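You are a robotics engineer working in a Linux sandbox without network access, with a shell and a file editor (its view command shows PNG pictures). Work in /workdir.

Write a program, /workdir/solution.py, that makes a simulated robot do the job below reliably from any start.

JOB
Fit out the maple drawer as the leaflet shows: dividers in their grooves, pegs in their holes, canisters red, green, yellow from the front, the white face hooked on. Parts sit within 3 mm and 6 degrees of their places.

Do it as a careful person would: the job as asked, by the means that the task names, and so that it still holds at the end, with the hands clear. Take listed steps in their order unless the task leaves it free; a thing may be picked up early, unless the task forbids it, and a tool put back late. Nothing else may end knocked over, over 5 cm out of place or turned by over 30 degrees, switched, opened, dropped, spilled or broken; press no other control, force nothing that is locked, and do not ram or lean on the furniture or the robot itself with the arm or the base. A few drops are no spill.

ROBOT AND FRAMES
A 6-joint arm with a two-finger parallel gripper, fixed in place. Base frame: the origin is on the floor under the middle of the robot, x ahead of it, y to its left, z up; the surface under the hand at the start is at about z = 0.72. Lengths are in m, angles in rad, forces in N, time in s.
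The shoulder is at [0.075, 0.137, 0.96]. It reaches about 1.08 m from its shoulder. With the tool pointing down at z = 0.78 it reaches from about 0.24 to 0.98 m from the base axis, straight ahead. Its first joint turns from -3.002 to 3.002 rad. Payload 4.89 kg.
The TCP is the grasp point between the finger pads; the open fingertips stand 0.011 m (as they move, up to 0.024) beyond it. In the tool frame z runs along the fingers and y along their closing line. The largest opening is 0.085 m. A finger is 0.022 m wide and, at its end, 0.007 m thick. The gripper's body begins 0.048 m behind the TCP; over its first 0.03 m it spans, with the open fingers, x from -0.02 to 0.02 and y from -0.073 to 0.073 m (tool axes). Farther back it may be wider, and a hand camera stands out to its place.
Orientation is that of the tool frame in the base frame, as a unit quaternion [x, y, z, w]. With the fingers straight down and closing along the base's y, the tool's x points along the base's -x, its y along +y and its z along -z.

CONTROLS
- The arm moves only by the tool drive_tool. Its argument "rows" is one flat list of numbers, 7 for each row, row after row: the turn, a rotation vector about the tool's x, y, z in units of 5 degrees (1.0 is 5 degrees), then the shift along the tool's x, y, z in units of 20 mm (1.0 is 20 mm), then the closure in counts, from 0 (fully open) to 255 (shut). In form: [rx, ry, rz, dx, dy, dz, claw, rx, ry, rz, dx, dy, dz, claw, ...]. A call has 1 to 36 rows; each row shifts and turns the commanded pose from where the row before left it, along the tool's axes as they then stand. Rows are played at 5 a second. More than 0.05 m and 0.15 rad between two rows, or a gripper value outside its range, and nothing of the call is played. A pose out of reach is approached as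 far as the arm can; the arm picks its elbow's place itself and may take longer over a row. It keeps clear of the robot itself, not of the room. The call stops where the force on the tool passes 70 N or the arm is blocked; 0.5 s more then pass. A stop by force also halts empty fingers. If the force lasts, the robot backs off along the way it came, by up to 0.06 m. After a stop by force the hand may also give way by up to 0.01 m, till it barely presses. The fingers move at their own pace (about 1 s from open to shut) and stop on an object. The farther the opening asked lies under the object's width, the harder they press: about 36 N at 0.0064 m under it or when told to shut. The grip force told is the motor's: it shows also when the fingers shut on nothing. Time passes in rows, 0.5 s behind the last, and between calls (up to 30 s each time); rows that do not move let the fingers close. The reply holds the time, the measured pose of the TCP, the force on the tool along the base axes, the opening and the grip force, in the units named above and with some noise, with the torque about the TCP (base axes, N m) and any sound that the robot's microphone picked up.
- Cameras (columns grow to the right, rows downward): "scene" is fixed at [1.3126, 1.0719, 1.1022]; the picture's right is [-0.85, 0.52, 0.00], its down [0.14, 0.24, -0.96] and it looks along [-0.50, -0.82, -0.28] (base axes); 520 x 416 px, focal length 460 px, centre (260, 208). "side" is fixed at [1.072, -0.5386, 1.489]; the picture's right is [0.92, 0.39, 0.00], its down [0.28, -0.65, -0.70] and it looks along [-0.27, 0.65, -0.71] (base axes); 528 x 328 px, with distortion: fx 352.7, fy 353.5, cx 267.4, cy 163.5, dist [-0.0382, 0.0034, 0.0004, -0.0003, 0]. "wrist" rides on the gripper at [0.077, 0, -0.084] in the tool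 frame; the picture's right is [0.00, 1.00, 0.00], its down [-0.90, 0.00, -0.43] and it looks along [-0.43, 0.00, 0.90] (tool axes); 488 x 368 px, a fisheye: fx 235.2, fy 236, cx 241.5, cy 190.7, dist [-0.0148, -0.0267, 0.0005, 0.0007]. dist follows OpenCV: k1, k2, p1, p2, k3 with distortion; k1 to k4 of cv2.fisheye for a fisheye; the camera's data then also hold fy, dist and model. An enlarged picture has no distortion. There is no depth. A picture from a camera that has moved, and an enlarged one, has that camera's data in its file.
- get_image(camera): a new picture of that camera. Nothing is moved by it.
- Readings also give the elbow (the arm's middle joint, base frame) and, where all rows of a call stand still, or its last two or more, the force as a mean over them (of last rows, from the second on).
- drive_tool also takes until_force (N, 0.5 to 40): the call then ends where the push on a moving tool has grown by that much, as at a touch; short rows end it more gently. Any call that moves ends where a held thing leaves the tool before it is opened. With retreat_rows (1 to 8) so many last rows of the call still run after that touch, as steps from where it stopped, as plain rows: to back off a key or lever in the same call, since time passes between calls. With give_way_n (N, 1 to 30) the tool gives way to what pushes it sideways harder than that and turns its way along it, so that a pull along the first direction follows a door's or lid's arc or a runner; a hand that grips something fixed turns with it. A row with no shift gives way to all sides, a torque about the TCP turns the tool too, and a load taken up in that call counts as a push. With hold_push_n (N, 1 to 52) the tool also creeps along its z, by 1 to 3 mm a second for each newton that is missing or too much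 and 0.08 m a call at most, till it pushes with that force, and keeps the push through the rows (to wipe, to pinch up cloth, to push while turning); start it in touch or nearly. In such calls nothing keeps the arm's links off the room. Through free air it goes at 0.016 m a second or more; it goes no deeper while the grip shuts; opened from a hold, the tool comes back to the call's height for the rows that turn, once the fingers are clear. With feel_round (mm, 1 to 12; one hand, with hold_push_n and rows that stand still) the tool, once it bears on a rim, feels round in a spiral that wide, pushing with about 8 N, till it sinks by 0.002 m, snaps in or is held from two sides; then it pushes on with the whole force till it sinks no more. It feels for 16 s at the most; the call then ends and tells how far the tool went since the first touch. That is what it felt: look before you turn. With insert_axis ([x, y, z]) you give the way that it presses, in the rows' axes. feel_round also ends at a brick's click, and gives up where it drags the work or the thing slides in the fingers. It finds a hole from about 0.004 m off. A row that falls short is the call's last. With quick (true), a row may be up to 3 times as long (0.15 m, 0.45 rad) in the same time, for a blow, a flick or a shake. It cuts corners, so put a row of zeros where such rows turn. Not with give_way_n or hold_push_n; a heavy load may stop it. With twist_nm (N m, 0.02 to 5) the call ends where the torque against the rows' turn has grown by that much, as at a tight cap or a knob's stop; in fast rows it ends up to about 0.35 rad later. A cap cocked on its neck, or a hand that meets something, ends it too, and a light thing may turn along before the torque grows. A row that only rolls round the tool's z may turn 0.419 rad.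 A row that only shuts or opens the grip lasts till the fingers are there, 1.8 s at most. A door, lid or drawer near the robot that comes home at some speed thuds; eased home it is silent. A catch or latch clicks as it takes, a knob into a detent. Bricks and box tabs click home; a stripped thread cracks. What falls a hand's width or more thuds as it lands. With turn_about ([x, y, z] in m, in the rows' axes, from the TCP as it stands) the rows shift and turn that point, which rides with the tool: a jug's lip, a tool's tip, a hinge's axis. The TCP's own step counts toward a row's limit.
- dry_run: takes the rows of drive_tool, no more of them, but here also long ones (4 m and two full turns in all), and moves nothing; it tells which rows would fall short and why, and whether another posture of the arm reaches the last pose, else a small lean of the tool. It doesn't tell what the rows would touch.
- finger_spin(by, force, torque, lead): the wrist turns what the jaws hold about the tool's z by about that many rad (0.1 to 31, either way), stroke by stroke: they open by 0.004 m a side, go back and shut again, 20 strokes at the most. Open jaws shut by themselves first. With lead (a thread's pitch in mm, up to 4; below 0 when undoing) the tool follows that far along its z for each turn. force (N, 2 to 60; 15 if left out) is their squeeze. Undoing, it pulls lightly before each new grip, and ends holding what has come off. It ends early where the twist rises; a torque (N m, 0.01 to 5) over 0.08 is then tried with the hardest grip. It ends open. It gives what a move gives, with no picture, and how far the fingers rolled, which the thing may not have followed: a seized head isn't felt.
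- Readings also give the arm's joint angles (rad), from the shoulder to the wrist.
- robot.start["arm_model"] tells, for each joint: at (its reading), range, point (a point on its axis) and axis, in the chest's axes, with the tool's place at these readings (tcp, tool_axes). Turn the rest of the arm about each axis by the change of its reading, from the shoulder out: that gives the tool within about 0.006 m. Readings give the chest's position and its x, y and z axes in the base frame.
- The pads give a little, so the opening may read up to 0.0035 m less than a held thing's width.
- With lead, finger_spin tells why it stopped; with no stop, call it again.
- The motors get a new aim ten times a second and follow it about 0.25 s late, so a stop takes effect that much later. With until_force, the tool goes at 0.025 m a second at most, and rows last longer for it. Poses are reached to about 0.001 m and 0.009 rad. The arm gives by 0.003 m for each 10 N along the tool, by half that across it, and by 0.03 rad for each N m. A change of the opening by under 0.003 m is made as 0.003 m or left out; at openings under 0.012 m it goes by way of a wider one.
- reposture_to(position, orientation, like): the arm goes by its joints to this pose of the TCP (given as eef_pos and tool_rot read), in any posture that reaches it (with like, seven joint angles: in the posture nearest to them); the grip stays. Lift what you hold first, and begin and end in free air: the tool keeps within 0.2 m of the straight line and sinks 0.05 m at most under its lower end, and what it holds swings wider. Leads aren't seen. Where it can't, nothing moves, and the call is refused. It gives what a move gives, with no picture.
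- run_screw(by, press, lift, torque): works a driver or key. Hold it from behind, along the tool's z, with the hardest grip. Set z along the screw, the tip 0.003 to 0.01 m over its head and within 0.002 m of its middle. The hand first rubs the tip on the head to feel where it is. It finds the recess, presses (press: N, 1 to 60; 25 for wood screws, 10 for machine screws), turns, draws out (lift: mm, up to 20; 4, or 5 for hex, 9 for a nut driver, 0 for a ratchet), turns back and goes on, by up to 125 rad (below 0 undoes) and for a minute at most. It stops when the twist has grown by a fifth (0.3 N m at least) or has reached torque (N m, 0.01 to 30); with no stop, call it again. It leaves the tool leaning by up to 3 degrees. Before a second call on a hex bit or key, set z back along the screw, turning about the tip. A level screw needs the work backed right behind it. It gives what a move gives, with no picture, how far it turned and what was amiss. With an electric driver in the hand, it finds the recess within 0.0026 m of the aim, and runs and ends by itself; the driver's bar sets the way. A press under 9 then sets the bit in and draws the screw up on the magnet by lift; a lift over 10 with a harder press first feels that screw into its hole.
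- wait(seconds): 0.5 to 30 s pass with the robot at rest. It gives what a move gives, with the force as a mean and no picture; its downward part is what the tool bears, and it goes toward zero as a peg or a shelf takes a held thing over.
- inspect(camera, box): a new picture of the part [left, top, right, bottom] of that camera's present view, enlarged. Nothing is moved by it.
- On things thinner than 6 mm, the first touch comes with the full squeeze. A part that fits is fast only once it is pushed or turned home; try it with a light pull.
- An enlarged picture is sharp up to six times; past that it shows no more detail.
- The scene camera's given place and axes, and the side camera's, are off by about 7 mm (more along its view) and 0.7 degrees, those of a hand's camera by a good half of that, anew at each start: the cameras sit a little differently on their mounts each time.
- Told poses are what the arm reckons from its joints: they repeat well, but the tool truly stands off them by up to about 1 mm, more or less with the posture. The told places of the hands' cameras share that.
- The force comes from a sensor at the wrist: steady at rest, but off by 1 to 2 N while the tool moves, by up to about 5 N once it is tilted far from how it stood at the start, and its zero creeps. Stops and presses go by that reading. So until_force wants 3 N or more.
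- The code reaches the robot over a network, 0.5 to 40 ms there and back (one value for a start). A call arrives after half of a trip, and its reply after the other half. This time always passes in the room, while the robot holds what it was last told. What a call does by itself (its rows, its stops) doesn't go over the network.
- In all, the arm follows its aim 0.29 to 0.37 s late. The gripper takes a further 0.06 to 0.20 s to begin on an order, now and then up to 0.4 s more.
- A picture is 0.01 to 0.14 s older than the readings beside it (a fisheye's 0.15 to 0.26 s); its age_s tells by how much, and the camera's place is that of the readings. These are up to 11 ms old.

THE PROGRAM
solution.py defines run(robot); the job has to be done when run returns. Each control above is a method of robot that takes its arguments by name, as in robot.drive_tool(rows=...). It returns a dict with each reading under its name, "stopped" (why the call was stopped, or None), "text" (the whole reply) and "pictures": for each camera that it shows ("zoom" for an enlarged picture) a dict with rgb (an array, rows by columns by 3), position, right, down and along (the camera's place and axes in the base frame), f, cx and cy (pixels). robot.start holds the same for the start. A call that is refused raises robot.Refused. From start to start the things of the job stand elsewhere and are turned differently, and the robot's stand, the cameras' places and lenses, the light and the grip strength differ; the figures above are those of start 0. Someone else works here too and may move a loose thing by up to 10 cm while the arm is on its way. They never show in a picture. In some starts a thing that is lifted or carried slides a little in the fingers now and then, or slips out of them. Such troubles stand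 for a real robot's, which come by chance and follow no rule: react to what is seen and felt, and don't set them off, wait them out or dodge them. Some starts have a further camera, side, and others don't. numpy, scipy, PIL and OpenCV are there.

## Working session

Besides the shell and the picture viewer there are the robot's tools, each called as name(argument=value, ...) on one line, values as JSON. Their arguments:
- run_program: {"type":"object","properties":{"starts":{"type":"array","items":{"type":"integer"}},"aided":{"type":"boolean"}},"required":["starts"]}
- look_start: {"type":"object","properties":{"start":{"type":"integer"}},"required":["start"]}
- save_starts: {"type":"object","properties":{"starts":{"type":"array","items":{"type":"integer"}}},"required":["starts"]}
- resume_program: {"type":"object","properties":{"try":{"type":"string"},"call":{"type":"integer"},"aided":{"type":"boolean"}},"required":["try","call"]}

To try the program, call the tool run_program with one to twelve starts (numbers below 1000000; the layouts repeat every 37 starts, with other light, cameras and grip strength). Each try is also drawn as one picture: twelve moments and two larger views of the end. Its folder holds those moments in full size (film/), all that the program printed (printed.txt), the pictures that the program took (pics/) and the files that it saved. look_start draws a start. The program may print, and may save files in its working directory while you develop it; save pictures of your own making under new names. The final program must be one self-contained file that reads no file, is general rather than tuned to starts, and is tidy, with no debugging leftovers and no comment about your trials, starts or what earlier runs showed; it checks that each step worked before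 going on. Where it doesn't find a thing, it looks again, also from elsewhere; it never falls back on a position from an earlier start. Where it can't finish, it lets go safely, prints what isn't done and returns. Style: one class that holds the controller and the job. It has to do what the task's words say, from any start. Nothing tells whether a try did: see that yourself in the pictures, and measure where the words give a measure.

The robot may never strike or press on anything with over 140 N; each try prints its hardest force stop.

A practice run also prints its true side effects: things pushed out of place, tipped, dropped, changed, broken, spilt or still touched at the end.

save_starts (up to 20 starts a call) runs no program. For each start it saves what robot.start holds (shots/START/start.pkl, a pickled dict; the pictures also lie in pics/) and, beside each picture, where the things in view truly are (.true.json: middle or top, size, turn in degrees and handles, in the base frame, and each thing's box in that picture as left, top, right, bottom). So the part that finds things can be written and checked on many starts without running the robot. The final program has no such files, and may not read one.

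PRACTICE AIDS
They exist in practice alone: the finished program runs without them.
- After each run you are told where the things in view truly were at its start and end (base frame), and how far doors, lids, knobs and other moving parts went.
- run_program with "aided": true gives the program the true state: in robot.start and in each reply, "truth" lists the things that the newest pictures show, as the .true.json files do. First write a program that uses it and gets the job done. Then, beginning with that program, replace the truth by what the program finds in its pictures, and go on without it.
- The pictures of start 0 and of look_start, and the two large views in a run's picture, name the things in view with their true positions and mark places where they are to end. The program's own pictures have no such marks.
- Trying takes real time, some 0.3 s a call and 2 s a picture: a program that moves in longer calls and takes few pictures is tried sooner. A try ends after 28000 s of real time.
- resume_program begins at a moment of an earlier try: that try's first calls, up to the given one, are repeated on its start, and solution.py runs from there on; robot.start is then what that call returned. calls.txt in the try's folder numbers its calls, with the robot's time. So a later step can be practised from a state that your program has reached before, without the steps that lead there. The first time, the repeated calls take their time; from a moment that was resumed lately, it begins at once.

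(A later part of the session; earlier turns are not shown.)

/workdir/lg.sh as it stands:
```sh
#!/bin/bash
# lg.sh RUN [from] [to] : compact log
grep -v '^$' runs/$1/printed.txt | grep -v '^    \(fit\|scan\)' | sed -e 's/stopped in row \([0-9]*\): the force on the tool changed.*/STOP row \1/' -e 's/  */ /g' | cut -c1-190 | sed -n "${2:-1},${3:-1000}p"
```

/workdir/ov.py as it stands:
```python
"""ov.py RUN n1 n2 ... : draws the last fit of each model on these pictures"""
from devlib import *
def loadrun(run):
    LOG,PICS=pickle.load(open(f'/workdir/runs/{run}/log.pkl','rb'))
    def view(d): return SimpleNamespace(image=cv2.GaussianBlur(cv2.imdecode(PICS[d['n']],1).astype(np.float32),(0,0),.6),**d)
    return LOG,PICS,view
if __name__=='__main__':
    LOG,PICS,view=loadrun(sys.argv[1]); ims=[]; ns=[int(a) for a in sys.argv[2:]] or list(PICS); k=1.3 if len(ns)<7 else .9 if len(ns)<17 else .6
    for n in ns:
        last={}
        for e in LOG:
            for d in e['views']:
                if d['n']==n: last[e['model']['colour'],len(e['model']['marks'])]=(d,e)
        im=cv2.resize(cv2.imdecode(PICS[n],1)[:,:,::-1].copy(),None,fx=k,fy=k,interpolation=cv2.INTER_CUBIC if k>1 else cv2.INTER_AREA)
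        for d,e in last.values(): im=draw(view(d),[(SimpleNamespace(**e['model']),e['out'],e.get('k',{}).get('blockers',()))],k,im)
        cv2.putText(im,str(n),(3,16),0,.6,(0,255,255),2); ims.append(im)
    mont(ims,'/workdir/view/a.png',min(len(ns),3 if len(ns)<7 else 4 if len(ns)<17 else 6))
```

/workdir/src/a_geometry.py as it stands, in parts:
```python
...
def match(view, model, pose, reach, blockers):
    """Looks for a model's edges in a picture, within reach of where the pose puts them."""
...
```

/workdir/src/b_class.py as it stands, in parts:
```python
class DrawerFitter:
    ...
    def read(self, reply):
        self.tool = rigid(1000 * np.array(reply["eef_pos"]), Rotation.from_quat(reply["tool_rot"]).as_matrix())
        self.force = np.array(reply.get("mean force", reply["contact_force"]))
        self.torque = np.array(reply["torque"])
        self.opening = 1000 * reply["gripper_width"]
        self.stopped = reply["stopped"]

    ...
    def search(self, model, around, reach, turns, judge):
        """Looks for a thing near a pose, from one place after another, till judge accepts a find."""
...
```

```bash
cd /workdir && ./lg.sh 019_start1 | awk '/fit_part first plain/,0' | head -90
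```

```text
> fit_part first plain divider t48
> take first plain divider t48
 #34 t50.6 7r [823. 17.2 813.7] F [0.51, 0.49, 0.59] T [-0.16, 0.06, -0.01] w24.0 
> check_place first plain divider t51
 = 1.38047580017947 q0.83 (-0.09 0.03 -0.03|-0.02 -0.01 -0.00)
 #36 t51.8 2r [821.6 17.4 798.4] F [0.2, 0.4, 0.7] T [-0.08, 0.03, -0.02] w24.0 
 #37 t53.9 7r until_force=5 [824.6 17.5 768. ] F [0.0, 0.3, 0.3] T [-0.05, 0.03, -0.02] w24.0 
 #38 t55.2 1r [824.6 17.5 767.9] F [-0.01, 0.43, 0.69] T [-0.1, 0.07, -0.02] w8.0 
 #39 t56.7 4r [824.7 17.5 802.8] F [0.01, 0.55, -0.19] T [-0.1, 0.01, -0.04] w8.0 
 grasp (-30.35 0.25 42.23|0.00 -5.00 0.00)
> put_in first plain divider t57
> level first plain divider t57
 #40 t58.7 6r [733.4 73.6 865. ] F [-0.36, 0.48, 0.09] T [-0.06, 0.06, -0.01] w8.0 
 #42 t59.6 1r [734.1 73. 857.7] F [0.1, 0.5, -0.3] T [-0.07, 0.05, -0.02] w8.0 
 #43 t63.1 14r hold_push_n=13 [735.6 73. 839.9] F [-2.02, 0.45, 9.2] T [-0.05, 0.23, -0.04] w8.0 
 #44 t64.5 3r [735.5 73.2 853.7] F [0.05, -0.03, -0.52] T [0.0, 0.06, -0.02] w8.0 
 grasp (-30.35 0.25 42.55|0.00 -5.16 0.00) drawer (765.59 229.16 719.87|0.01 -0.01 0.01) True held (765.68 72.95 811.03|0.00 0.23 0.00)
 #45 t66.4 6r [735.7 203. 846.3] F [0.33, 0.6, 0.01] T [-0.02, 0.07, -0.03] w8.0 
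> sight first plain divider t66
 grasp (-22.03 0.10 42.55|-0.00 -5.16 0.00) drawer (765.69 229.26 719.87|0.13 -0.01 0.01) None held (757.47 203.18 803.71|0.01 -0.04 0.23)
 TRUTH long plain divider [0.766, 0.203, 0.827] 90.0 0 [0.804, 0.85]
 #48 t67.8 3r [743.4 202.9 846.4] F [-0.02, 0.57, -0.34] T [-0.09, -0.02, -0.03] w8.0 
 #49 t69.5 5r [743.7 202.9 838.2] F [-0.33, 0.51, 1.93] T [-0.03, -0.27, 0.0] w8.0 
> wiggle t70
 #50 t74.2 20r [743.9 202.8 838.4] F [0.48, 0.36, 0.66] T [-0.04, -0.06, -0.04] w8.0 
 #51 t75.8 4r [744. 202.8 836.9] F [-0.27, 0.33, 2.13] T [-0.09, -0.25, 0.0] w8.0 
 #52 t77.3 4r [743.8 202.8 856.2] F [-0.11, 0.31, -0.55] T [-0.07, 0.03, 0.0] w8.0 
> level first plain divider t77
 #53 t79.2 6r [742. 73.3 865.7] F [0.07, 0.26, -0.59] T [-0.12, 0.03, -0.02] w8.0 
 #55 t80.2 1r [742.2 73.6 858.6] F [0.0, 0.4, 0.2] T [-0.04, 0.04, 0.01] w8.0 
 #56 t83.7 14r hold_push_n=13 [743.9 73.3 839.6] F [-1.73, 0.48, 8.73] T [0.0, 0.3, -0.03] w8.0 
 #57 t85.0 3r [744. 73.5 853.5] F [0.16, 0.22, -0.16] T [-0.01, 0.09, -0.02] w8.0 
 grasp (-22.03 0.10 42.25|-0.00 -5.27 0.00) drawer (765.65 229.09 719.87|-0.03 -0.01 0.01) True held (766.03 73.32 811.25|-0.00 -0.00 -0.11)
 #58 t86.9 6r [743.5 202.7 846.2] F [0.18, 0.49, -0.13] T [0.02, 0.0, -0.01] w8.0 
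> sight first plain divider t87
 grasp (-22.62 0.04 42.25|-0.00 -5.27 0.00) drawer (766.12 229.42 719.87|0.10 -0.01 0.01) None held (765.91 202.32 804.10|-0.00 0.05 -0.10)
 TRUTH long plain divider [0.773, 0.203, 0.827] 90.0 0 [0.804, 0.85]
 #61 t88.4 3r [743.5 202.6 846.1] F [0.11, -0.19, -0.18] T [-0.02, 0.02, -0.01] w8.0 
 #62 t90.1 5r [743.4 202.4 838.2] F [0.12, 0.34, 2.2] T [0.01, -0.19, -0.01] w8.0 
> wiggle t90
 #63 t96.4 28r [743.6 202.4 837.7] F [0.02, 0.37, 1.1] T [-0.09, -0.07, -0.02] w8.0 
 #64 t97.9 4r [743.6 202.6 836.4] F [-0.6, 0.34, 2.11] T [-0.03, -0.25, -0.02] w8.0 
 #65 t99.4 4r [743.5 202.6 856.4] F [0.12, 0.32, -0.57] T [-0.08, 0.02, -0.01] w8.0 
> level first plain divider t99
 #66 t101.3 6r [741.4 73.5 865. ] F [0.22, 0.14, -0.47] T [-0.19, 0.09, 0.0] w8.0 
 #68 t102.3 1r [741.6 73.6 858.5] F [0.2, 0.2, 0.1] T [-0.05, 0.04, 0.01] w8.0 
 #69 t105.8 14r hold_push_n=13 [744. 73.1 839.4] F [-1.83, 0.58, 8.7] T [-0.02, 0.19, -0.01] w8.0 
 #70 t107.1 3r [744.1 73. 853.6] F [0.2, 0.53, -0.43] T [-0.03, 0.07, -0.01] w8.0 
 grasp (-22.62 0.04 42.05|-0.00 -5.16 0.00) drawer (765.49 229.20 719.87|0.11 -0.01 0.01) True held (766.72 73.25 811.55|0.36 0.00 0.21)
 #71 t109.0 6r [743. 202.8 846.1] F [0.53, 0.54, -0.07] T [-0.06, 0.04, -0.02] w8.0 
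> sight first plain divider t109
 grasp (-22.74 0.03 42.05|-0.01 -5.16 0.00) drawer (765.95 228.90 719.87|0.14 -0.01 0.01) None held (765.55 202.72 803.98|0.34 -0.08 0.21)
 TRUTH long plain divider [0.773, 0.203, 0.827] 90.0 0 [0.805, 0.85]
 #74 t110.5 3r [743. 202.6 846.1] F [0.31, 0.24, -0.02] T [-0.05, 0.06, -0.03] w8.0 
 #75 t112.2 5r [743.5 202.6 837.8] F [0.57, 0.16, 1.89] T [-0.08, -0.21, -0.08] w8.0 
 #76 t115.2 16r until_force=14 [744.4 202.5 792.9] F [0.7, 0.3, 1.9] T [0.0, 0.03, -0.03] w8.0 STOP row 12
 #77 t117.5 8r [743.2 201.9 855.5] F [0.06, 0.39, -0.44] T [-0.1, 0.07, -0.02] w8.0 
> level first plain divider t118
 #78 t119.4 6r [740.8 73.3 865. ] F [0.12, 0.3, -0.06] T [-0.21, 0.08, -0.06] w8.0 
 #80 t120.3 1r [742.6 72.8 860.7] F [1.4, 0.4, 5.2] T [-0.05, 0.18, -0.01] w8.0 
 #81 t123.8 14r hold_push_n=13 [744.4 72.8 840.5] F [2.01, 0.4, 5.18] T [-0.05, 0.23, -0.03] w8.0 
 #82 t125.2 3r [743.4 73.4 858.5] F [0.04, 0.53, -0.32] T [-0.08, 0.04, -0.02] w8.0 
 grasp (-22.74 0.03 42.05|-0.01 -5.16 0.00) drawer (765.98 229.10 719.87|-0.04 -0.01 0.01) False held (765.97 73.20 816.36|-0.23 0.23 -0.11)
> level first plain divider t125
 #83 t126.5 3r [741.3 72.9 864.6] F [0.19, 0.55, -0.29] T [-0.15, 0.07, -0.01] w8.0 
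 #85 t127.4 1r [741.1 72.7 857.9] F [-0.2, 0.5, 0.5] T [-0.09, 0.01, 0.01] w8.0 
 #86 t130.9 14r hold_push_n=13 [744.1 72.6 835.4] F [-1.12, 0.5, 7.23] T [-0.03, 0.18, -0.02] w8.0 
 #87 t132.2 3r [744.2 72.8 849.9] F [-0.03, 0.38, -0.35] T [-0.06, 0.01, -0.03] w8.0 
 grasp (-22.74 0.03 38.05|-0.01 -5.27 0.00) drawer (765.70 229.06 719.87|0.06 -0.01 0.01) True held (766.94 72.93 811.85|0.24 -0.00 0.10)
 #88 t134.2 6r [742.5 202.5 841.8] F [0.3, 0.95, -0.03] T [-0.02, 0.04, -0.01] w8.0 
> sight first plain divider t134
 grasp (-22.81 0.28 38.05|-0.01 -5.27 0.00) drawer (765.84 229.02 719.87|0.13 -0.01 0.01) None held (765.27 201.84 803.64|0.20 -0.08 0.09)
 TRUTH long plain divider [0.773, 0.203, 0.827] 90.0 0 [0.804, 0.849]
 #91 t135.6 3r [742.5 202.4 841.9] F [0.17, 0.32, 0.02] T [-0.04, -0.02, 0.0] w8.0 
 #92 t137.3 5r [743.1 202.6 833.9] F [0.18, 0.4, 1.97] T [-0.1, -0.14, -0.02] w8.0 
 #93 t140.5 17r until_force=14 [743.2 202.6 787.7] F [0.4, 0.1, 0.5] T [-0.05, 0.0, -0.02] w8.0 STOP row 13
 #94 t142.8 8r [743.3 202.6 852.2] F [0.1, 0.38, -0.23] T [-0.04, 0.05, -0.01] w8.0 
> set_down first plain divider t143
first plain divider: there is no bare place for the first plain divider
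> put_in first plain divider t143
> level first plain divider t143
 #95 t145.0 6r [740.2 73.3 860.4] F [0.39, 0.4, -0.19] T [-0.12, 0.03, -0.01] w8.0 
 #97 t145.9 1r [741.3 73.8 856.1] F [0.4, 0.3, 3.6] T [-0.06, 0.22, -0.01] w8.0 
 #98 t149.5 14r hold_push_n=13 [742.5 73.9 835.6] F [1.87, 0.19, 5.18] T [-0.13, 0.27, -0.01] w8.0 
 #99 t150.8 3r [742.8 73.9 853.3] F [-0.14, 0.24, -0.53] T [-0.06, 0.03, -0.03] w8.0 
 grasp (-22.81 0.28 38.05|-0.01 -5.27 0.00) drawer (765.57 229.31 719.87|-0.06 -0.01 0.01) False held (765.54 73.54 815.20|-0.22 0.11 0.01)
> level first plain divider t151
 #100 t152.1 3r [740.3 73.4 861. ] F [-0.02, 0.37, -0.53] T [-0.05, 0.0, -0.02] w8.0 
 #102 t153.1 1r [740.3 73.6 854.7] F [-0.1, 0.4, 0.0] T [-0.06, 0.02, -0.01] w8.0 
 #103 t156.6 14r hold_push_n=13 [743.8 73.9 830.4] F [-1.52, 0.09, 7.24] T [-0.01, 0.19, -0.07] w8.0 
```

```bash
cd /workdir && ./lg.sh 019_start2 | awk '/fit_part first plain/,0' | head -110
```

```text
> fit_part first plain divider t46
> take first plain divider t46
 #34 t48.0 6r [ 868.5 -134.5 811.8] F [0.07, -0.28, 0.11] T [-0.03, -0.01, 0.01] w24.0 
> check_place first plain divider t48
 = 0.47955626091072057 q0.92 (0.01 0.04 -0.00|0.02 -0.01 0.00)
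 #36 t49.2 2r [ 868.8 -133.3 796.6] F [0.1, -0.2, 0.2] T [0.01, 0.02, 0.0] w24.0 
 #37 t51.2 7r until_force=5 [ 868.9 -133.3 765.9] F [0.0, 0.1, 0.0] T [-0.04, 0.01, 0.0] w24.0 
 #38 t52.4 1r [ 868.9 -133.3 765.9] F [0.21, 0.14, 0.28] T [-0.06, 0.04, 0.0] w8.0 
 #39 t53.8 4r [ 868.8 -133.1 800.9] F [-0.28, -0.09, -0.5] T [0.05, 0.03, -0.01] w8.0 
 grasp (-29.50 0.71 40.68|0.00 0.00 0.00)
> put_in first plain divider t54
> level first plain divider t54
 #40 t55.6 6r [835.4 -75.5 862.6] F [-0.17, -0.02, -0.06] T [0.05, 0.04, -0.01] w8.0 
 #42 t56.5 1r [835.9 -76.4 855.9] F [0.1, 0.0, -0.4] T [0.0, 0.02, 0.0] w8.0 
 #43 t59.9 14r hold_push_n=13 [835.9 -76.4 837.8] F [-2.34, 0.35, 9.33] T [0.05, 0.42, 0.0] w8.0 
 #44 t61.1 3r [835.5 -76.2 851.4] F [-0.16, 0.03, -0.19] T [-0.03, -0.01, -0.01] w8.0 
 grasp (-29.50 0.71 40.99|0.00 -0.23 0.00) drawer (865.48 79.24 719.37|-0.06 -0.02 0.02) True held (864.84 -76.85 810.29|0.11 0.23 0.00)
 #45 t62.9 6r [836. 54.1 844. ] F [0.14, 0.17, -0.22] T [0.03, 0.01, 0.0] w8.0 
> sight first plain divider t63
 grasp (-28.42 0.65 41.00|0.00 -0.22 0.00) drawer (865.08 79.02 719.37|-0.10 -0.02 0.02) None held (864.22 53.37 802.73|0.08 -0.12 0.14)
 TRUTH long plain divider [0.866, 0.054, 0.827] 90.0 0 [0.804, 0.849]
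 #48 t64.2 3r [836.5 52.8 843.6] F [-0.17, -0.15, 0.0] T [0.04, -0.02, 0.01] w8.0 
 #49 t65.8 5r [836.4 53.1 835.7] F [-1.88, 0.1, 1.04] T [-0.01, -0.09, 0.02] w8.0 
 #50 t67.7 17r until_force=14 [836.2 53.3 816.1] F [-1.1, 0.2, 1.7] T [-0.01, -0.26, -0.01] w8.0 STOP row 7
 #51 t69.5 6r [837.7 53. 854.7] F [0.14, -0.19, -0.23] T [0.04, 0.06, -0.02] w8.0 
> level first plain divider t70
 #52 t71.4 6r [837. -76.3 863.5] F [0.2, -0.48, -0.39] T [-0.04, 0.09, -0.02] w8.0 
 #54 t72.2 1r [837.1 -74.6 856.5] F [0.0, 0.0, -0.3] T [-0.02, 0.01, 0.0] w8.0 
 #55 t75.6 14r hold_push_n=13 [838.2 -75. 836. ] F [2.19, -0.23, 7.57] T [0.04, 0.32, 0.03] w8.0 
 #56 t76.8 3r [837.3 -75.4 849.1] F [-0.19, -0.21, -0.25] T [0.01, 0.06, -0.01] w8.0 
 grasp (-28.42 0.65 39.19|0.00 -0.11 0.00) drawer (865.82 80.49 719.37|-0.02 -0.02 0.02) True held (865.80 -75.97 809.96|-0.00 -0.11 0.11)
 #57 t78.7 6r [837.1 54.5 842.4] F [0.09, 0.1, -0.36] T [0.05, 0.03, 0.0] w8.0 
> sight first plain divider t79
 grasp (-28.09 0.59 39.20|0.00 -0.11 -0.00) drawer (865.65 79.38 719.37|-0.03 -0.02 0.02) None held (865.03 54.05 803.21|0.02 -0.08 0.15)
 TRUTH long plain divider [0.867, 0.055, 0.827] 90.0 0 [0.804, 0.85]
 #60 t80.0 3r [837.9 53.5 842. ] F [-0.08, -0.31, -0.24] T [0.03, 0.0, 0.0] w8.0 
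 #61 t81.6 5r [838.1 53.7 834.6] F [0.75, -0.06, 1.53] T [-0.01, -0.17, -0.01] w8.0 
 #62 t84.6 16r until_force=14 [839.6 53.2 788.4] F [4.6, -0.7, 0.7] T [0.05, -0.42, 0.0] w8.0 STOP row 13
 #63 t86.8 8r [837. 54.4 851.6] F [-0.3, 0.03, -0.25] T [-0.01, -0.03, -0.01] w8.0 
> level first plain divider t87
 #64 t88.9 6r [836.8 -76.3 861.9] F [-0.05, -0.17, -0.04] T [0.03, 0.05, -0.02] w8.0 
 #66 t89.8 1r [835. -75.2 856.6] F [1.9, -1.5, 4.2] T [0.03, 0.26, 0.06] w8.0 
 #67 t93.2 14r hold_push_n=13 [835.8 -75. 844.2] F [2.88, -0.75, 8.06] T [0.02, 0.36, 0.03] w8.0 
 #68 t94.4 3r [835.1 -74.4 860.1] F [-0.25, -0.07, 0.0] T [-0.02, 0.03, -0.02] w8.0 
 grasp (-28.09 0.59 39.20|0.00 -0.11 -0.00) drawer (863.93 80.88 719.37|-0.36 -0.02 0.02) False held (862.95 -75.16 820.74|-0.35 0.34 -0.00)
> level first plain divider t94
 #69 t95.6 3r [834.9 -74.4 862.9] F [-0.07, 0.14, -0.16] T [-0.02, -0.02, -0.01] w8.0 
 #71 t96.4 1r [834.5 -75.8 855.6] F [0.0, 0.3, 0.1] T [-0.06, 0.01, 0.01] w8.0 
 #72 t99.8 14r hold_push_n=13 [834.5 -76.1 831.9] F [1.11, 0.0, 6.25] T [0.06, 0.35, 0.03] w8.0 
 #73 t101.1 3r [834.6 -76. 847.5] F [0.11, -0.44, -0.06] T [0.03, 0.05, -0.02] w8.0 
 grasp (-28.09 0.59 35.09|0.00 0.35 -0.00) drawer (863.30 79.26 719.37|-0.36 -0.02 0.02) True held (862.83 -76.89 812.52|-0.46 -0.23 -0.12)
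 #74 t102.9 6r [834.8 53.2 839.2] F [0.01, -0.14, 0.28] T [0.04, 0.02, 0.0] w8.0 
> sight first plain divider t103
 grasp (-28.57 0.58 35.10|0.00 0.35 -0.00) drawer (863.09 79.05 719.37|-0.32 -0.02 0.02) None held (862.91 52.51 804.00|-0.43 0.03 0.14)
 TRUTH long plain divider [0.866, 0.053, 0.828] 90.0 0 [0.805, 0.85]
 #77 t104.2 3r [834.8 53. 839.2] F [0.15, -0.61, 0.35] T [0.04, 0.04, 0.0] w8.0 
 #78 t105.8 5r [834.5 53.1 831.3] F [0.09, -0.18, 1.31] T [0.01, -0.13, 0.03] w8.0 
 #79 t108.8 16r until_force=14 [836.5 53.3 784.6] F [4.3, -0.6, 2.3] T [0.01, -0.18, 0.01] w8.0 STOP row 12
 #80 t111.0 8r [833.2 53.8 848.2] F [-0.15, -0.05, 0.14] T [0.01, 0.03, -0.02] w8.0 
> level first plain divider t111
 #81 t112.8 6r [834.2 -76.9 857.6] F [0.03, -0.29, 0.01] T [-0.1, 0.02, 0.01] w8.0 
 #83 t113.6 1r [830.9 -75.4 852.6] F [1.1, -0.9, 3.9] T [-0.03, 0.22, 0.05] w8.0 
 #84 t117.0 14r hold_push_n=13 [831.4 -75.3 839.3] F [3.03, -0.35, 8.06] T [0.04, 0.32, -0.02] w8.0 
 #85 t118.3 3r [830. -75.5 855.5] F [-0.25, -0.27, 0.23] T [0.05, 0.0, 0.0] w8.0 
 grasp (-28.57 0.58 35.10|0.00 0.35 -0.00) drawer (860.58 79.84 719.37|-0.63 -0.02 0.02) False held (858.57 -76.23 820.40|-0.58 -0.00 0.23)
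> set_down first plain divider t118
first plain divider: there is no bare place for the first plain divider
> put_in first plain divider t118
> level first plain divider t118
 #86 t119.8 3r [830.9 -74.8 857.2] F [0.05, -0.26, -0.29] T [0.05, 0.03, 0.0] w8.0 
 #88 t120.7 1r [830.6 -75.6 851. ] F [0.1, -0.5, 0.3] T [0.05, 0.04, 0.01] w8.0 
 #89 t124.1 14r hold_push_n=13 [831.4 -75.8 828.1] F [1.34, -0.09, 5.69] T [0.03, 0.41, 0.0] w8.0 
 #90 t125.3 3r [829.8 -75.6 843.8] F [-0.09, -0.29, 0.2] T [0.02, 0.05, -0.01] w8.0 
 grasp (-28.57 0.58 35.10|0.00 0.35 -0.00) drawer (860.49 79.61 719.37|-0.61 -0.02 0.02) False held (858.51 -76.47 808.82|-0.58 -0.23 -0.00)
> level first plain divider t125
 #91 t126.5 3r [830. -75.5 857.9] F [-0.05, -0.29, -0.11] T [0.06, 0.06, -0.01] w8.0 
 #93 t127.3 1r [830.4 -75.5 851. ] F [-0.1, -0.7, 0.0] T [0.1, -0.01, 0.0] w8.0 
 #94 t130.8 14r hold_push_n=13 [830.3 -75.6 828.1] F [-1.63, 0.11, 8.1] T [0.08, -0.38, 0.0] w8.0 
 #95 t132.0 3r [829.9 -75.5 841.2] F [-0.07, -0.4, -0.54] T [0.05, 0.06, 0.0] w8.0 
 grasp (-28.57 0.58 31.29|0.00 0.00 -0.00) drawer (860.38 79.57 719.37|-0.62 -0.02 0.02) True held (858.40 -76.37 809.85|-0.58 0.11 -0.00)
 #96 t133.8 6r [831.8 53.8 833.4] F [0.35, 0.14, -0.2] T [0.08, 0.03, 0.01] w8.0 
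> sight first plain divider t134
 grasp (-27.98 0.60 31.30|0.01 0.00 -0.00) drawer (860.10 79.25 719.37|-0.66 -0.02 0.02) None held (859.40 53.05 802.04|-0.66 0.09 0.03)
 TRUTH long plain divider [0.865, 0.054, 0.826] 89.0 0 [0.803, 0.848]
 #99 t135.1 3r [831.9 53.9 834. ] F [0.23, -0.37, -0.17] T [0.06, 0.04, 0.0] w8.0 
 #100 t136.7 5r [832.2 54. 826.2] F [-0.56, -0.25, 2.45] T [0.0, -0.24, 0.01] w8.0 
> wiggle t137
 #101 t142.9 28r [832.5 54. 825.8] F [0.35, -0.38, 1.97] T [-0.08, -0.16, -0.09] w8.0 
 #102 t144.3 4r [832.6 54. 825. ] F [-0.55, -0.48, 3.06] T [0.02, -0.26, -0.03] w8.0 
 #103 t145.7 4r [832.4 54. 843.8] F [-0.22, -0.05, -0.34] T [-0.01, -0.02, -0.02] w8.0 
> level first plain divider t146
 #104 t147.5 6r [830.9 -75.7 854.1] F [0.02, -0.62, 0.11] T [0.01, 0.07, 0.0] w8.0 
 #106 t148.4 1r [831.1 -74.4 846.5] F [-0.2, -0.5, 0.1] T [0.05, 0.0, 0.01] w8.0 
 #107 t151.8 14r hold_push_n=13 [831.2 -74.7 828. ] F [-1.58, 0.11, 8.89] T [0.08, 0.4, 0.0] w8.0 
 #108 t153.0 3r [831.4 -74.5 841.1] F [-0.04, -0.13, -0.06] T [0.03, 0.05, -0.01] w8.0 
 grasp (-27.98 0.60 31.19|0.01 0.11 -0.00) drawer (860.55 80.34 719.37|-0.66 -0.02 0.02) True held (859.38 -75.39 809.91|-0.58 0.00 -0.00)
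 #109 t154.8 6r [832.8 54.4 833.8] F [0.01, 0.15, 0.03] T [0.02, 0.0, -0.02] w8.0 
> sight first plain divider t155
 grasp (-27.39 0.59 31.20|0.01 0.12 -0.00) drawer (860.02 79.14 719.37|-0.64 -0.02 0.02) None held (859.91 53.74 802.45|-0.65 0.00 0.01)
 TRUTH long plain divider [0.866, 0.054, 0.826] 89.0 0 [0.804, 0.849]
 #112 t156.1 3r [832.8 52.9 833.8] F [-0.06, 0.22, -0.25] T [-0.04, 0.0, -0.03] w8.0 
 #113 t157.8 5r [832.6 53.7 826.2] F [0.26, -0.75, 2.35] T [0.0, -0.26, -0.08] w8.0 
> wiggle t158
 #114 t165.6 36r [832.2 53.4 825.4] F [0.05, -0.33, 1.55] T [0.03, -0.17, 0.0] w8.0 
 #115 t167.0 4r [832.6 53.5 824.6] F [-0.38, -0.45, 2.87] T [0.05, -0.33, 0.0] w8.0 
 #116 t168.4 4r [832.3 53.3 843.7] F [-0.15, -0.06, -0.27] T [-0.01, 0.0, 0.01] w8.0 
> level first plain divider t168
 #117 t170.2 6r [830.4 -76. 853.3] F [0.35, -0.34, 0.02] T [-0.07, 0.11, -0.01] w8.0 
 #119 t171.0 1r [831.1 -75.5 846. ] F [0.0, -0.1, -0.1] T [0.0, 0.03, 0.01] w8.0 
 #120 t174.4 14r hold_push_n=13 [831.2 -75.8 828.1] F [-1.76, 0.74, 9.22] T [-0.01, -0.3, -0.01] w8.0 
```

```bash
cd /workdir && python3 ov.py 019_start1 46 59 72 && cp view/a.png view/b.png && python3 ov.py 019_start2 46 58 75; grep -n -A8 'sight first plain' runs/019_start1/printed.txt | head -12 | cut -c1-170; grep -n -A8 'sight first plain' runs/019_start2/printed.txt | head -12 | cut -c1-170
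```

```text
102:> sight first plain divider t66
103-    fit walnut [46] q0.65 (765.99 203.07 803.71|0.01 -0.04 0.23) d (0.21 0.05 -0.00|0.00 -0.00 -0.00)
104-    fit walnut [46] q0.79 (757.47 203.18 803.71|0.01 -0.04 0.23) d (-0.28 0.11 -0.00|-0.00 -0.00 0.00)
105-    fit maple [47] q0.79 (765.69 229.26 719.87|0.13 -0.01 0.01) d (0.10 0.10 0.00|0.11 0.00 -0.00)
106-  grasp (-22.03 0.10 42.55|-0.00 -5.16 0.00) drawer (765.69 229.26 719.87|0.13 -0.01 0.01) None held (757.47 203.18 803.71|0.01 -0.04 0.23)
107-  TRUTH long plain divider [0.766, 0.203, 0.827] 90.0 0 [0.804, 0.85]
108-  #48 t67.8 3r [743.4 202.9 846.4] F [-0.02, 0.57, -0.34] T [-0.09, -0.02, -0.03] w8.0 
109-  #49 t69.5 5r [743.7 202.9 838.2] F [-0.33, 0.51, 1.93] T [-0.03, -0.27, 0.0] w8.0 
110-> wiggle t70
--
122:> sight first plain divider t87
123-    fit walnut [59] q0.63 (765.85 202.23 804.18|0.01 0.06 -0.10) d (0.55 -0.05 -0.00|0.00 -0.00 0.00)
102:> sight first plain divider t63
103-    fit walnut [46] q0.86 (864.22 53.47 802.83|0.08 -0.12 0.14) d (-1.08 0.06 -0.00|-0.00 -0.00 -0.00)
104-    fit walnut [46] q0.92 (864.22 53.47 802.83|0.08 -0.12 0.14) d (-0.00 -0.00 -0.00|0.00 -0.00 0.00)
105-    fit maple [47] q0.99 (865.08 79.02 719.37|-0.10 -0.02 0.02) d (-0.39 -0.22 -0.00|-0.04 -0.00 0.00)
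106-  grasp (-28.42 0.65 41.00|0.00 -0.22 0.00) drawer (865.08 79.02 719.37|-0.10 -0.02 0.02) None held (864.22 53.37 802.73|0.08 -0.12 0.14)
107-  TRUTH long plain divider [0.866, 0.054, 0.827] 90.0 0 [0.804, 0.849]
108-  #48 t64.2 3r [836.5  52.8 843.6] F [-0.17, -0.15, 0.0] T [0.04, -0.02, 0.01] w8.0 
109-  #49 t65.8 5r [836.4  53.1 835.7] F [-1.88, 0.1, 1.04] T [-0.01, -0.09, 0.02] w8.0 
110-  #50 t67.7 17r until_force=14 [836.2  53.3 816.1] F [-1.1, 0.2, 1.7] T [-0.01, -0.26, -0.01] w8.0 stopped in row 7: the force on the tool changed by as much as was a
--
120:> sight first plain divider t79
121-    fit walnut [58] q0.83 (865.03 53.93 803.31|0.02 -0.08 0.16) d (-0.33 0.03 -0.00|0.00 -0.00 0.00)
```

View /workdir/view/b.png

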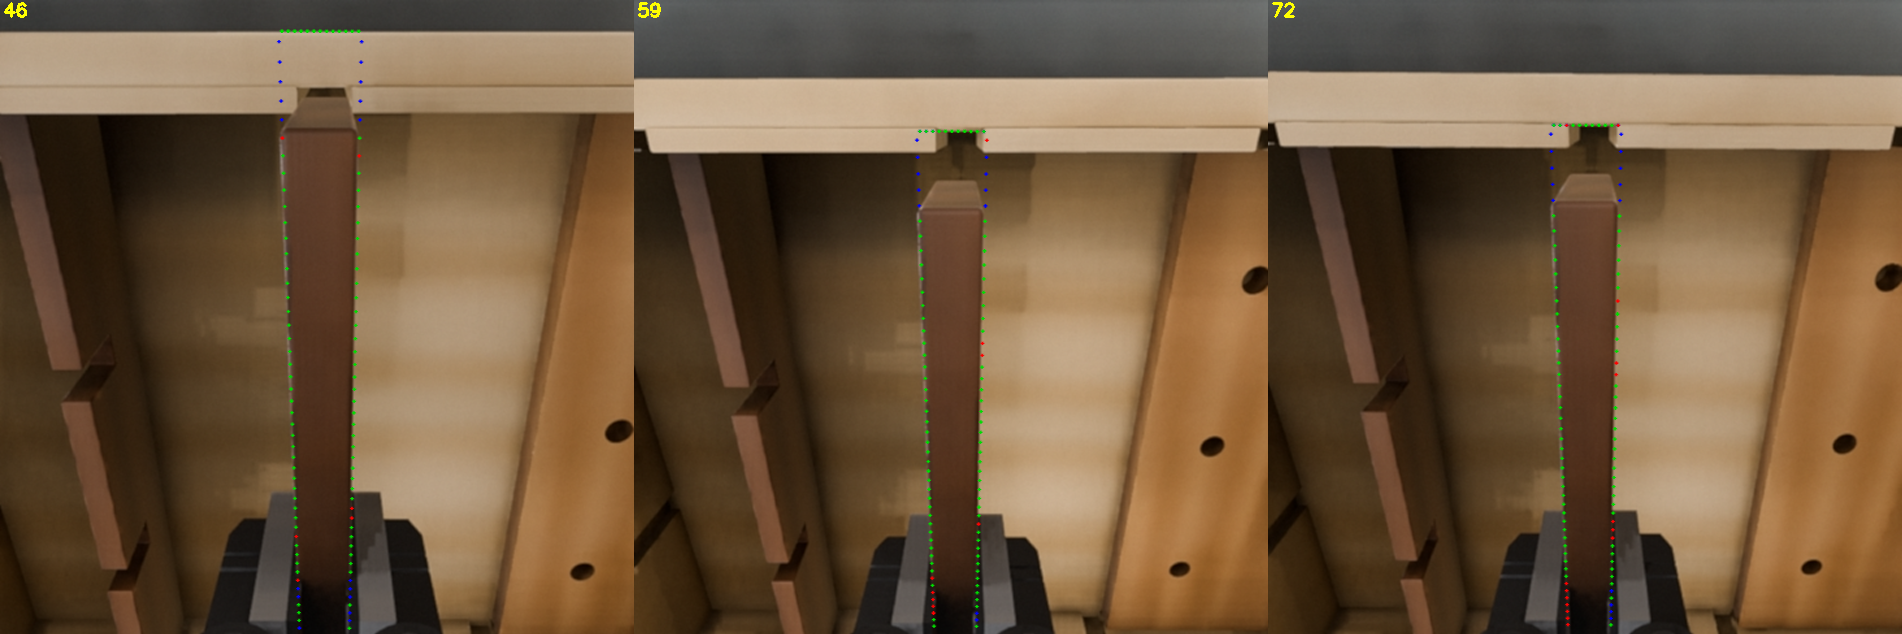

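View /workdir/view/a.png

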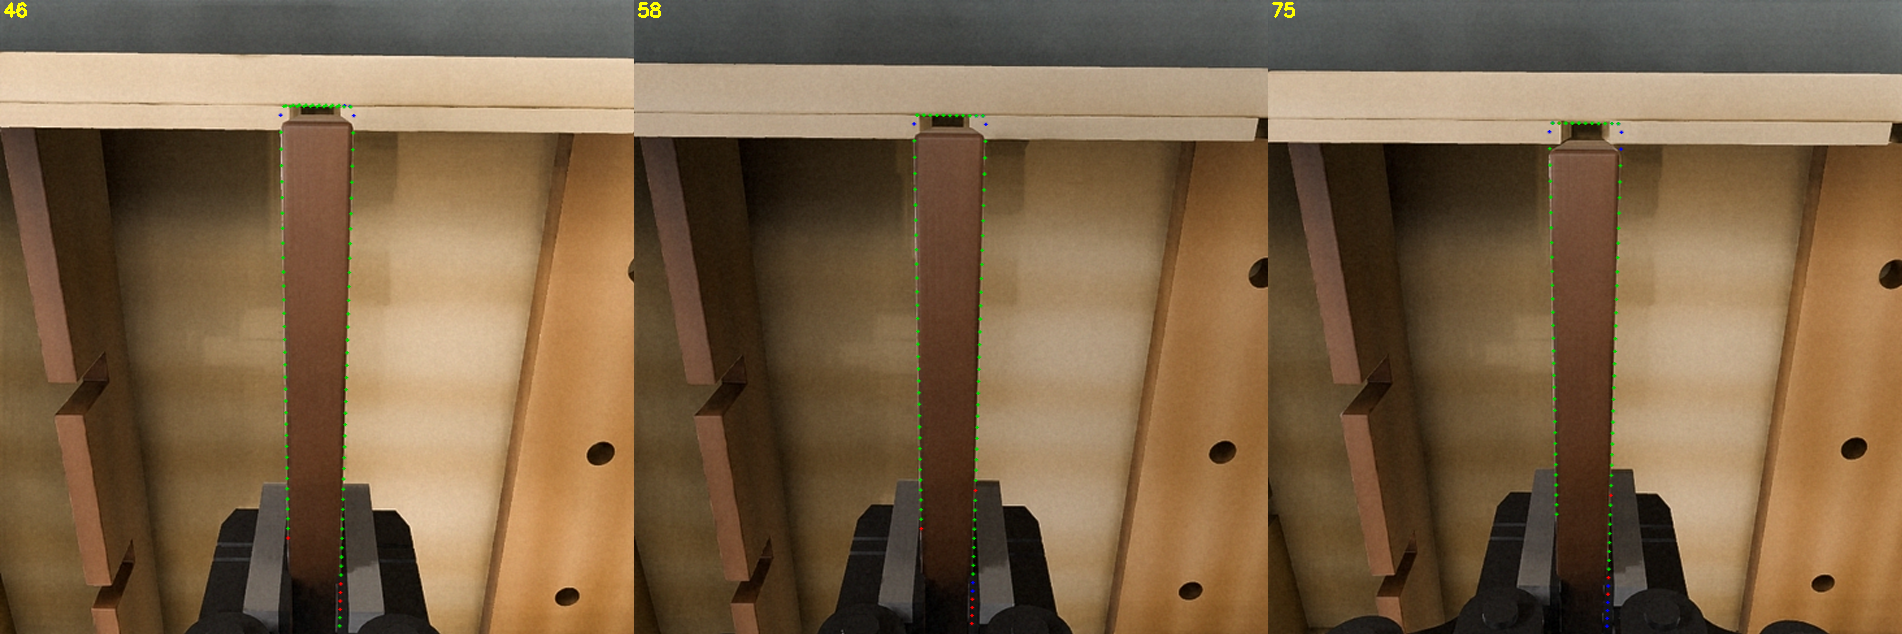

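```bash
cd /workdir && cat > t7.py <<'E'
import re,glob
for f in sorted(glob.glob('runs/01[89]*/printed.txt')):
    L=open(f).read().split('\n'); out=[]; name=None
    for i,l in enumerate(L):
        m=re.match(r'> take (.*) t',l)
        if m: name=m.group(1); first=True
        m=re.match(r'  grasp \(([-\d.]+) ([-\d.]+) ([-\d.]+)\|[-\d.]+ ([-\d.]+) [-\d.]+\)$',l)
        if m: g0=[float(x) for x in m.groups()]
        if l.startswith('  TRUTH') and name and ('divider' in name or 'face' in name) and first:
            first=False
            g=[float(x) for x in re.match(r'  grasp \(([-\d.]+) ([-\d.]+) ([-\d.]+)\|[-\d.]+ ([-\d.]+)',L[i-1]).groups()]
            h=[float(x) for x in re.search(r'held \(([-\d.]+) ([-\d.]+) ([-\d.]+)\|([-\d.]+)',L[i-1]).groups()]
            t=[1000*float(x) for x in re.search(r'\[([-\d.]+), ([-\d.]+), ([-\d.]+)\]',l).groups()]
            import math; c,s=math.cos(math.radians(h[3])),math.sin(math.radians(h[3]))
            err=(t[0]-h[0])*c+(t[1]-h[1])*s
            out.append('%s x0=%.0f dx%+.1f dz%+.1f dp%+.1f e%+.1f'%(name[:5],g0[0],g[0]-g0[0],g[2]-g0[2],g[3]-g0[3],err))
    print(f.split('/')[1][4:],' | '.join(out))
E
python3 t7.py
```

```text
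start0 long  x0=1 dx-0.4 dz+0.6 dp+0.0 e-1.3 | first x0=0 dx+0.5 dz-1.6 dp-0.1 e-2.6 | secon x0=1 dx-0.4 dz+6.1 dp-0.1 e-2.1 | back  x0=-22 dx+0.5 dz+0.9 dp+0.1 e+0.0 | front x0=-21 dx+0.6 dz-0.5 dp+0.0 e+0.1
start11 long  x0=-14 dx+1.0 dz+0.3 dp+0.0 e+1.1 | first x0=-15 dx+0.2 dz+0.1 dp-0.2 e+0.0 | secon x0=0 dx+0.3 dz-0.0 dp-0.1 e+0.6 | back  x0=-23 dx+1.2 dz-0.3 dp+0.2 e+1.1 | front x0=-21 dx-0.1 dz-0.5 dp-0.0 e-0.1
start34 long  x0=0 dx+0.1 dz+0.2 dp-0.1 e-0.8 | first x0=0 dx+0.1 dz+0.4 dp-0.5 e-0.7 | secon x0=-0 dx+0.1 dz+0.4 dp-0.3 e+0.3 | back  x0=-22 dx+0.2 dz+0.2 dp+0.1 e+1.0 | front x0=-22 dx-0.2 dz+0.2 dp+0.2 e+0.1 | white x0=-1 dx+0.1 dz+1.1 dp-0.0 e-0.2
start1 long  x0=0 dx-0.3 dz+6.1 dp-0.1 e-0.7 | first x0=-30 dx+8.3 dz+0.3 dp-0.2 e+8.5
start10 long  x0=1 dx+0.5 dz+0.0 dp-0.3 e+0.6
start12 long  x0=-1 dx-0.1 dz-0.1 dp-0.5 e+0.8 | first x0=0 dx+0.2 dz+0.1 dp-0.2 e+0.3 | secon x0=1 dx-0.4 dz+0.4 dp-0.2 e+0.3 | back  x0=-22 dx+0.5 dz-0.3 dp+0.2 e+0.4 | front x0=-22 dx-0.2 dz-0.5 dp+0.1 e-0.7
start13 long  x0=0 dx-0.5 dz-0.5 dp-0.1 e-0.3 | first x0=-31 dx+0.3 dz+0.3 dp-0.2 e-0.2 | secon x0=-1 dx+0.3 dz+0.5 dp+0.0 e-0.6 | back  x0=-23 dx-0.6 dz-0.5 dp+0.1 e+0.1 | front x0=-23 dx+0.4 dz-0.4 dp-0.1 e+1.0
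start2 long  x0=0 dx+0.1 dz+1.5 dp-0.2 e+0.8 | first x0=-30 dx+1.1 dz+0.3 dp-0.2 e+1.8 | secon x0=-0 dx-0.3 dz+0.5 dp+0.0 e+0.0
start3 long  x0=0 dx+0.3 dz+0.1 dp-0.3 e-0.8 | first x0=1 dx+0.6 dz-0.7 dp-0.5 e-0.6 | secon x0=0 dx+0.9 dz-0.4 dp+0.0 e-0.9 | back  x0=-23 dx+0.7 dz-0.1 dp-0.1 e-1.1 | front x0=-23 dx+0.5 dz+0.2 dp-0.0 e-0.9 | white x0=-0 dx+2.0 dz+1.4 dp+0.2 e+1.9
start4 long  x0=0 dx+0.6 dz-1.4 dp+0.0 e-0.0 | first x0=0 dx+1.0 dz-0.7 dp-0.2 e-0.4 | secon x0=-0 dx+0.3 dz-0.1 dp+0.0 e-1.0 | back  x0=-22 dx-0.1 dz-0.5 dp-0.2 e-0.1 | front x0=-22 dx-0.1 dz-0.5 dp+0.0 e+0.5 | white x0=0 dx+0.3 dz+0.7 dp+0.1 e+0.7
start5 long  x0=-0 dx+0.4 dz+0.5 dp+0.0 e+0.3 | first x0=-0 dx+0.2 dz+0.1 dp-0.1 e+0.7 | secon x0=1 dx+0.6 dz+0.5 dp+0.0 e+0.8 | back  x0=-21 dx+0.0 dz-0.3 dp-0.0 e-0.5 | front x0=-23 dx+0.9 dz-0.2 dp-0.2 e-0.4 | white x0=-1 dx+0.6 dz+1.1 dp-0.0 e+1.2
start6 long  x0=-0 dx+0.4 dz+0.5 dp-0.2 e+0.9 | first x0=0 dx+0.0 dz+0.3 dp-0.2 e+0.3 | secon x0=0 dx+0.5 dz+0.3 dp+0.1 e+0.8 | back  x0=-21 dx+0.2 dz+0.0 dp-0.2 e-0.5 | front x0=-22 dx+1.1 dz-0.1 dp-0.1 e+0.0 | white x0=-0 dx+0.7 dz+0.7 dp-0.2 e+0.3
start7 long  x0=-0 dx-0.2 dz+0.3 dp-0.1 e-1.4 | first x0=0 dx+0.2 dz+0.2 dp-0.5 e-0.7 | secon x0=0 dx+0.2 dz+0.3 dp+0.0 e-1.0 | back  x0=-22 dx-1.0 dz-0.3 dp-0.0 e-0.7 | front x0=-22 dx+0.2 dz-0.4 dp-0.1 e-0.1 | white x0=0 dx+0.5 dz+0.9 dp-0.0 e+0.5
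start8 long  x0=-0 dx-0.5 dz+0.2 dp-0.1 e-0.4 | first x0=0 dx-0.3 dz+0.2 dp-0.2 e-0.6 | secon x0=0 dx-0.3 dz+0.5 dp-0.1 e-0.9 | back  x0=-22 dx+0.2 dz+0.4 dp+0.2 e+1.8 | front x0=-22 dx-0.2 dz-0.4 dp+0.2 e+1.6 | white x0=0 dx+0.6 dz+0.7 dp-0.2 e-0.5
start9 long  x0=0 dx-0.1 dz+0.5 dp-0.5 e+0.9
```

```bash
cd /workdir && ./lg.sh 019_start12 | awk '/fit_part peg 3/,0' | head -40 | cut -c1-200; ./lg.sh 019_start13 | awk '/fit_part red/,0' | head -40
```

```text
> fit_part peg 3 t256
> take peg 3 t256
 #173 t259.8 16r [ 606.6 -323. 833.3] F [-0.06, -0.38, -0.13] T [-0.01, 0.06, -0.01] w31.7 
> check_place peg 3 t260
 = 0.30731516016681765 q0.96 (-0.10 -0.29 0.03|0.31 0.06 -0.04)
 #175 t260.9 2r [ 606.7 -322.7 819. ] F [0.1, -0.2, 0.0] T [0.03, 0.03, 0.03] w31.7 
 #176 t263.0 7r until_force=5 [ 606.8 -322.7 787.6] F [0.0, 0.0, 0.4] T [0.01, -0.02, 0.03] w31.7 
 #177 t264.3 1r [ 606.8 -322.7 787.5] F [-0.02, -0.06, 0.31] T [0.03, -0.03, 0.02] w15.5 
 #178 t265.9 4r [ 606.8 -322.6 823. ] F [-0.12, 0.25, 0.02] T [-0.02, -0.02, -0.01] w0.0 stopped in row 4: the held thing left the tool; the commanded pose is 
peg 3: the peg 3 slipped out of the fingers
STATE 178
> locate peg 3 t266
 #179 t267.8 6r [ 661.4 -323.2 981.5] F [0.02, 0.14, 0.58] T [0.01, 0.02, -0.02] w85.0 
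 #181 t270.9 12r [ 595. -356.4 985.8] F [-0.21, 0.2, -0.05] T [-0.05, -0.01, -0.01] w85.0 
 #183 t275.8 21r [ 594. -289. 985.3] F [0.3, -0.01, 0.09] T [0.0, 0.04, 0.01] w85.0 
Traceback (most recent call last):
 File "solution.py", line 1458, in run
 PLAN(job)
 ~~~~^^^^^
 File "solution.py", line 1464, in PLAN
 def PLAN(job): job.run()
 ~~~~~~~^^
 File "solution.py", line 1384, in run
 if not part.done and not self.fit_part(part):
 ~~~~~~~~~~~~~^^^^^^
 File "solution.py", line 1434, in g
 print('>', name, *[x.name for x in a if hasattr(x, 'name')], 't%.0f' % self.robot.t); r = f(self, *a, **k)
 ~^^^^^^^^^^^^^^^
 File "solution.py", line 1366, in fit_part
 self.work_on(part)
 ~~~~~~~~~~~~^^^^^^
 File "solution.py", line 1356, in work_on
 self.locate(part)
 ~~~~~~~~~~~^^^^^^
 File "solution.py", line 1434, in g
 print('>', name, *[x.name for x in a if hasattr(x, 'name')], 't%.0f' % self.robot.t); r = f(self, *a, **k)
 ~^^^^^^^^^^^^^^^
 File "solution.py", line 956, in locate
 raise ValueError("lost")
ValueError: lost
> fit_part red canister t321
> locate red canister t321
 #234 t323.7 9r [ 739. 531.1 1017.7] F [-0.53, -0.42, 1.2] T [0.09, 0.08, -0.02] w85.3 
> bring_nearer red canister t324
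> take red canister t324
 #237 t329.1 8r [815.5 582.7 823.6] F [-0.08, 0.38, 0.14] T [-0.01, -0.11, -0.03] w85.3 
> check_place red canister t329
 = 1.313369721353974 q0.63 (-0.14 0.13 0.06|-0.88 0.01 0.01)
 #239 t330.3 2r [816.3 586.2 808.5] F [-0.6, -0.2, 0.5] T [0.02, -0.09, -0.01] w85.3 
 #240 t332.4 7r until_force=5 [818.6 590.1 778.5] F [-0.5, 0.0, 0.1] T [0.02, -0.07, -0.02] w85.3 
 #241 t334.6 1r [818.8 589.9 779.7] F [-0.76, -0.17, 2.18] T [-0.02, -0.14, -0.02] w65.3 
 #242 t336.1 4r [818.9 589.8 798.4] F [-0.62, -0.02, -1.02] T [0.02, -0.09, -0.04] w65.3 
 grasp (-0.83 -0.13 58.64|90.00 -15.00 0.00)
> set_down red canister t336
red canister: there is no bare place for the red canister
> put_in red canister t336
> set_down red canister t336
red canister: there is no bare place for the red canister
> put_in red canister t336
> set_down red canister t336
red canister: there is no bare place for the red canister
> put_in red canister t336
> set_down red canister t336
red canister: there is no bare place for the red canister
> set_down red canister t336
there is no bare place for the red canister
 #243 t338.9 3r [818.7 590. 898.3] F [-0.6, 0.1, -0.9] T [-0.01, -0.08, -0.03] w65.3 
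Not done: red canister, green canister, yellow canister, white face
END t339 real 660 done xxxxxxxxxxx----
```

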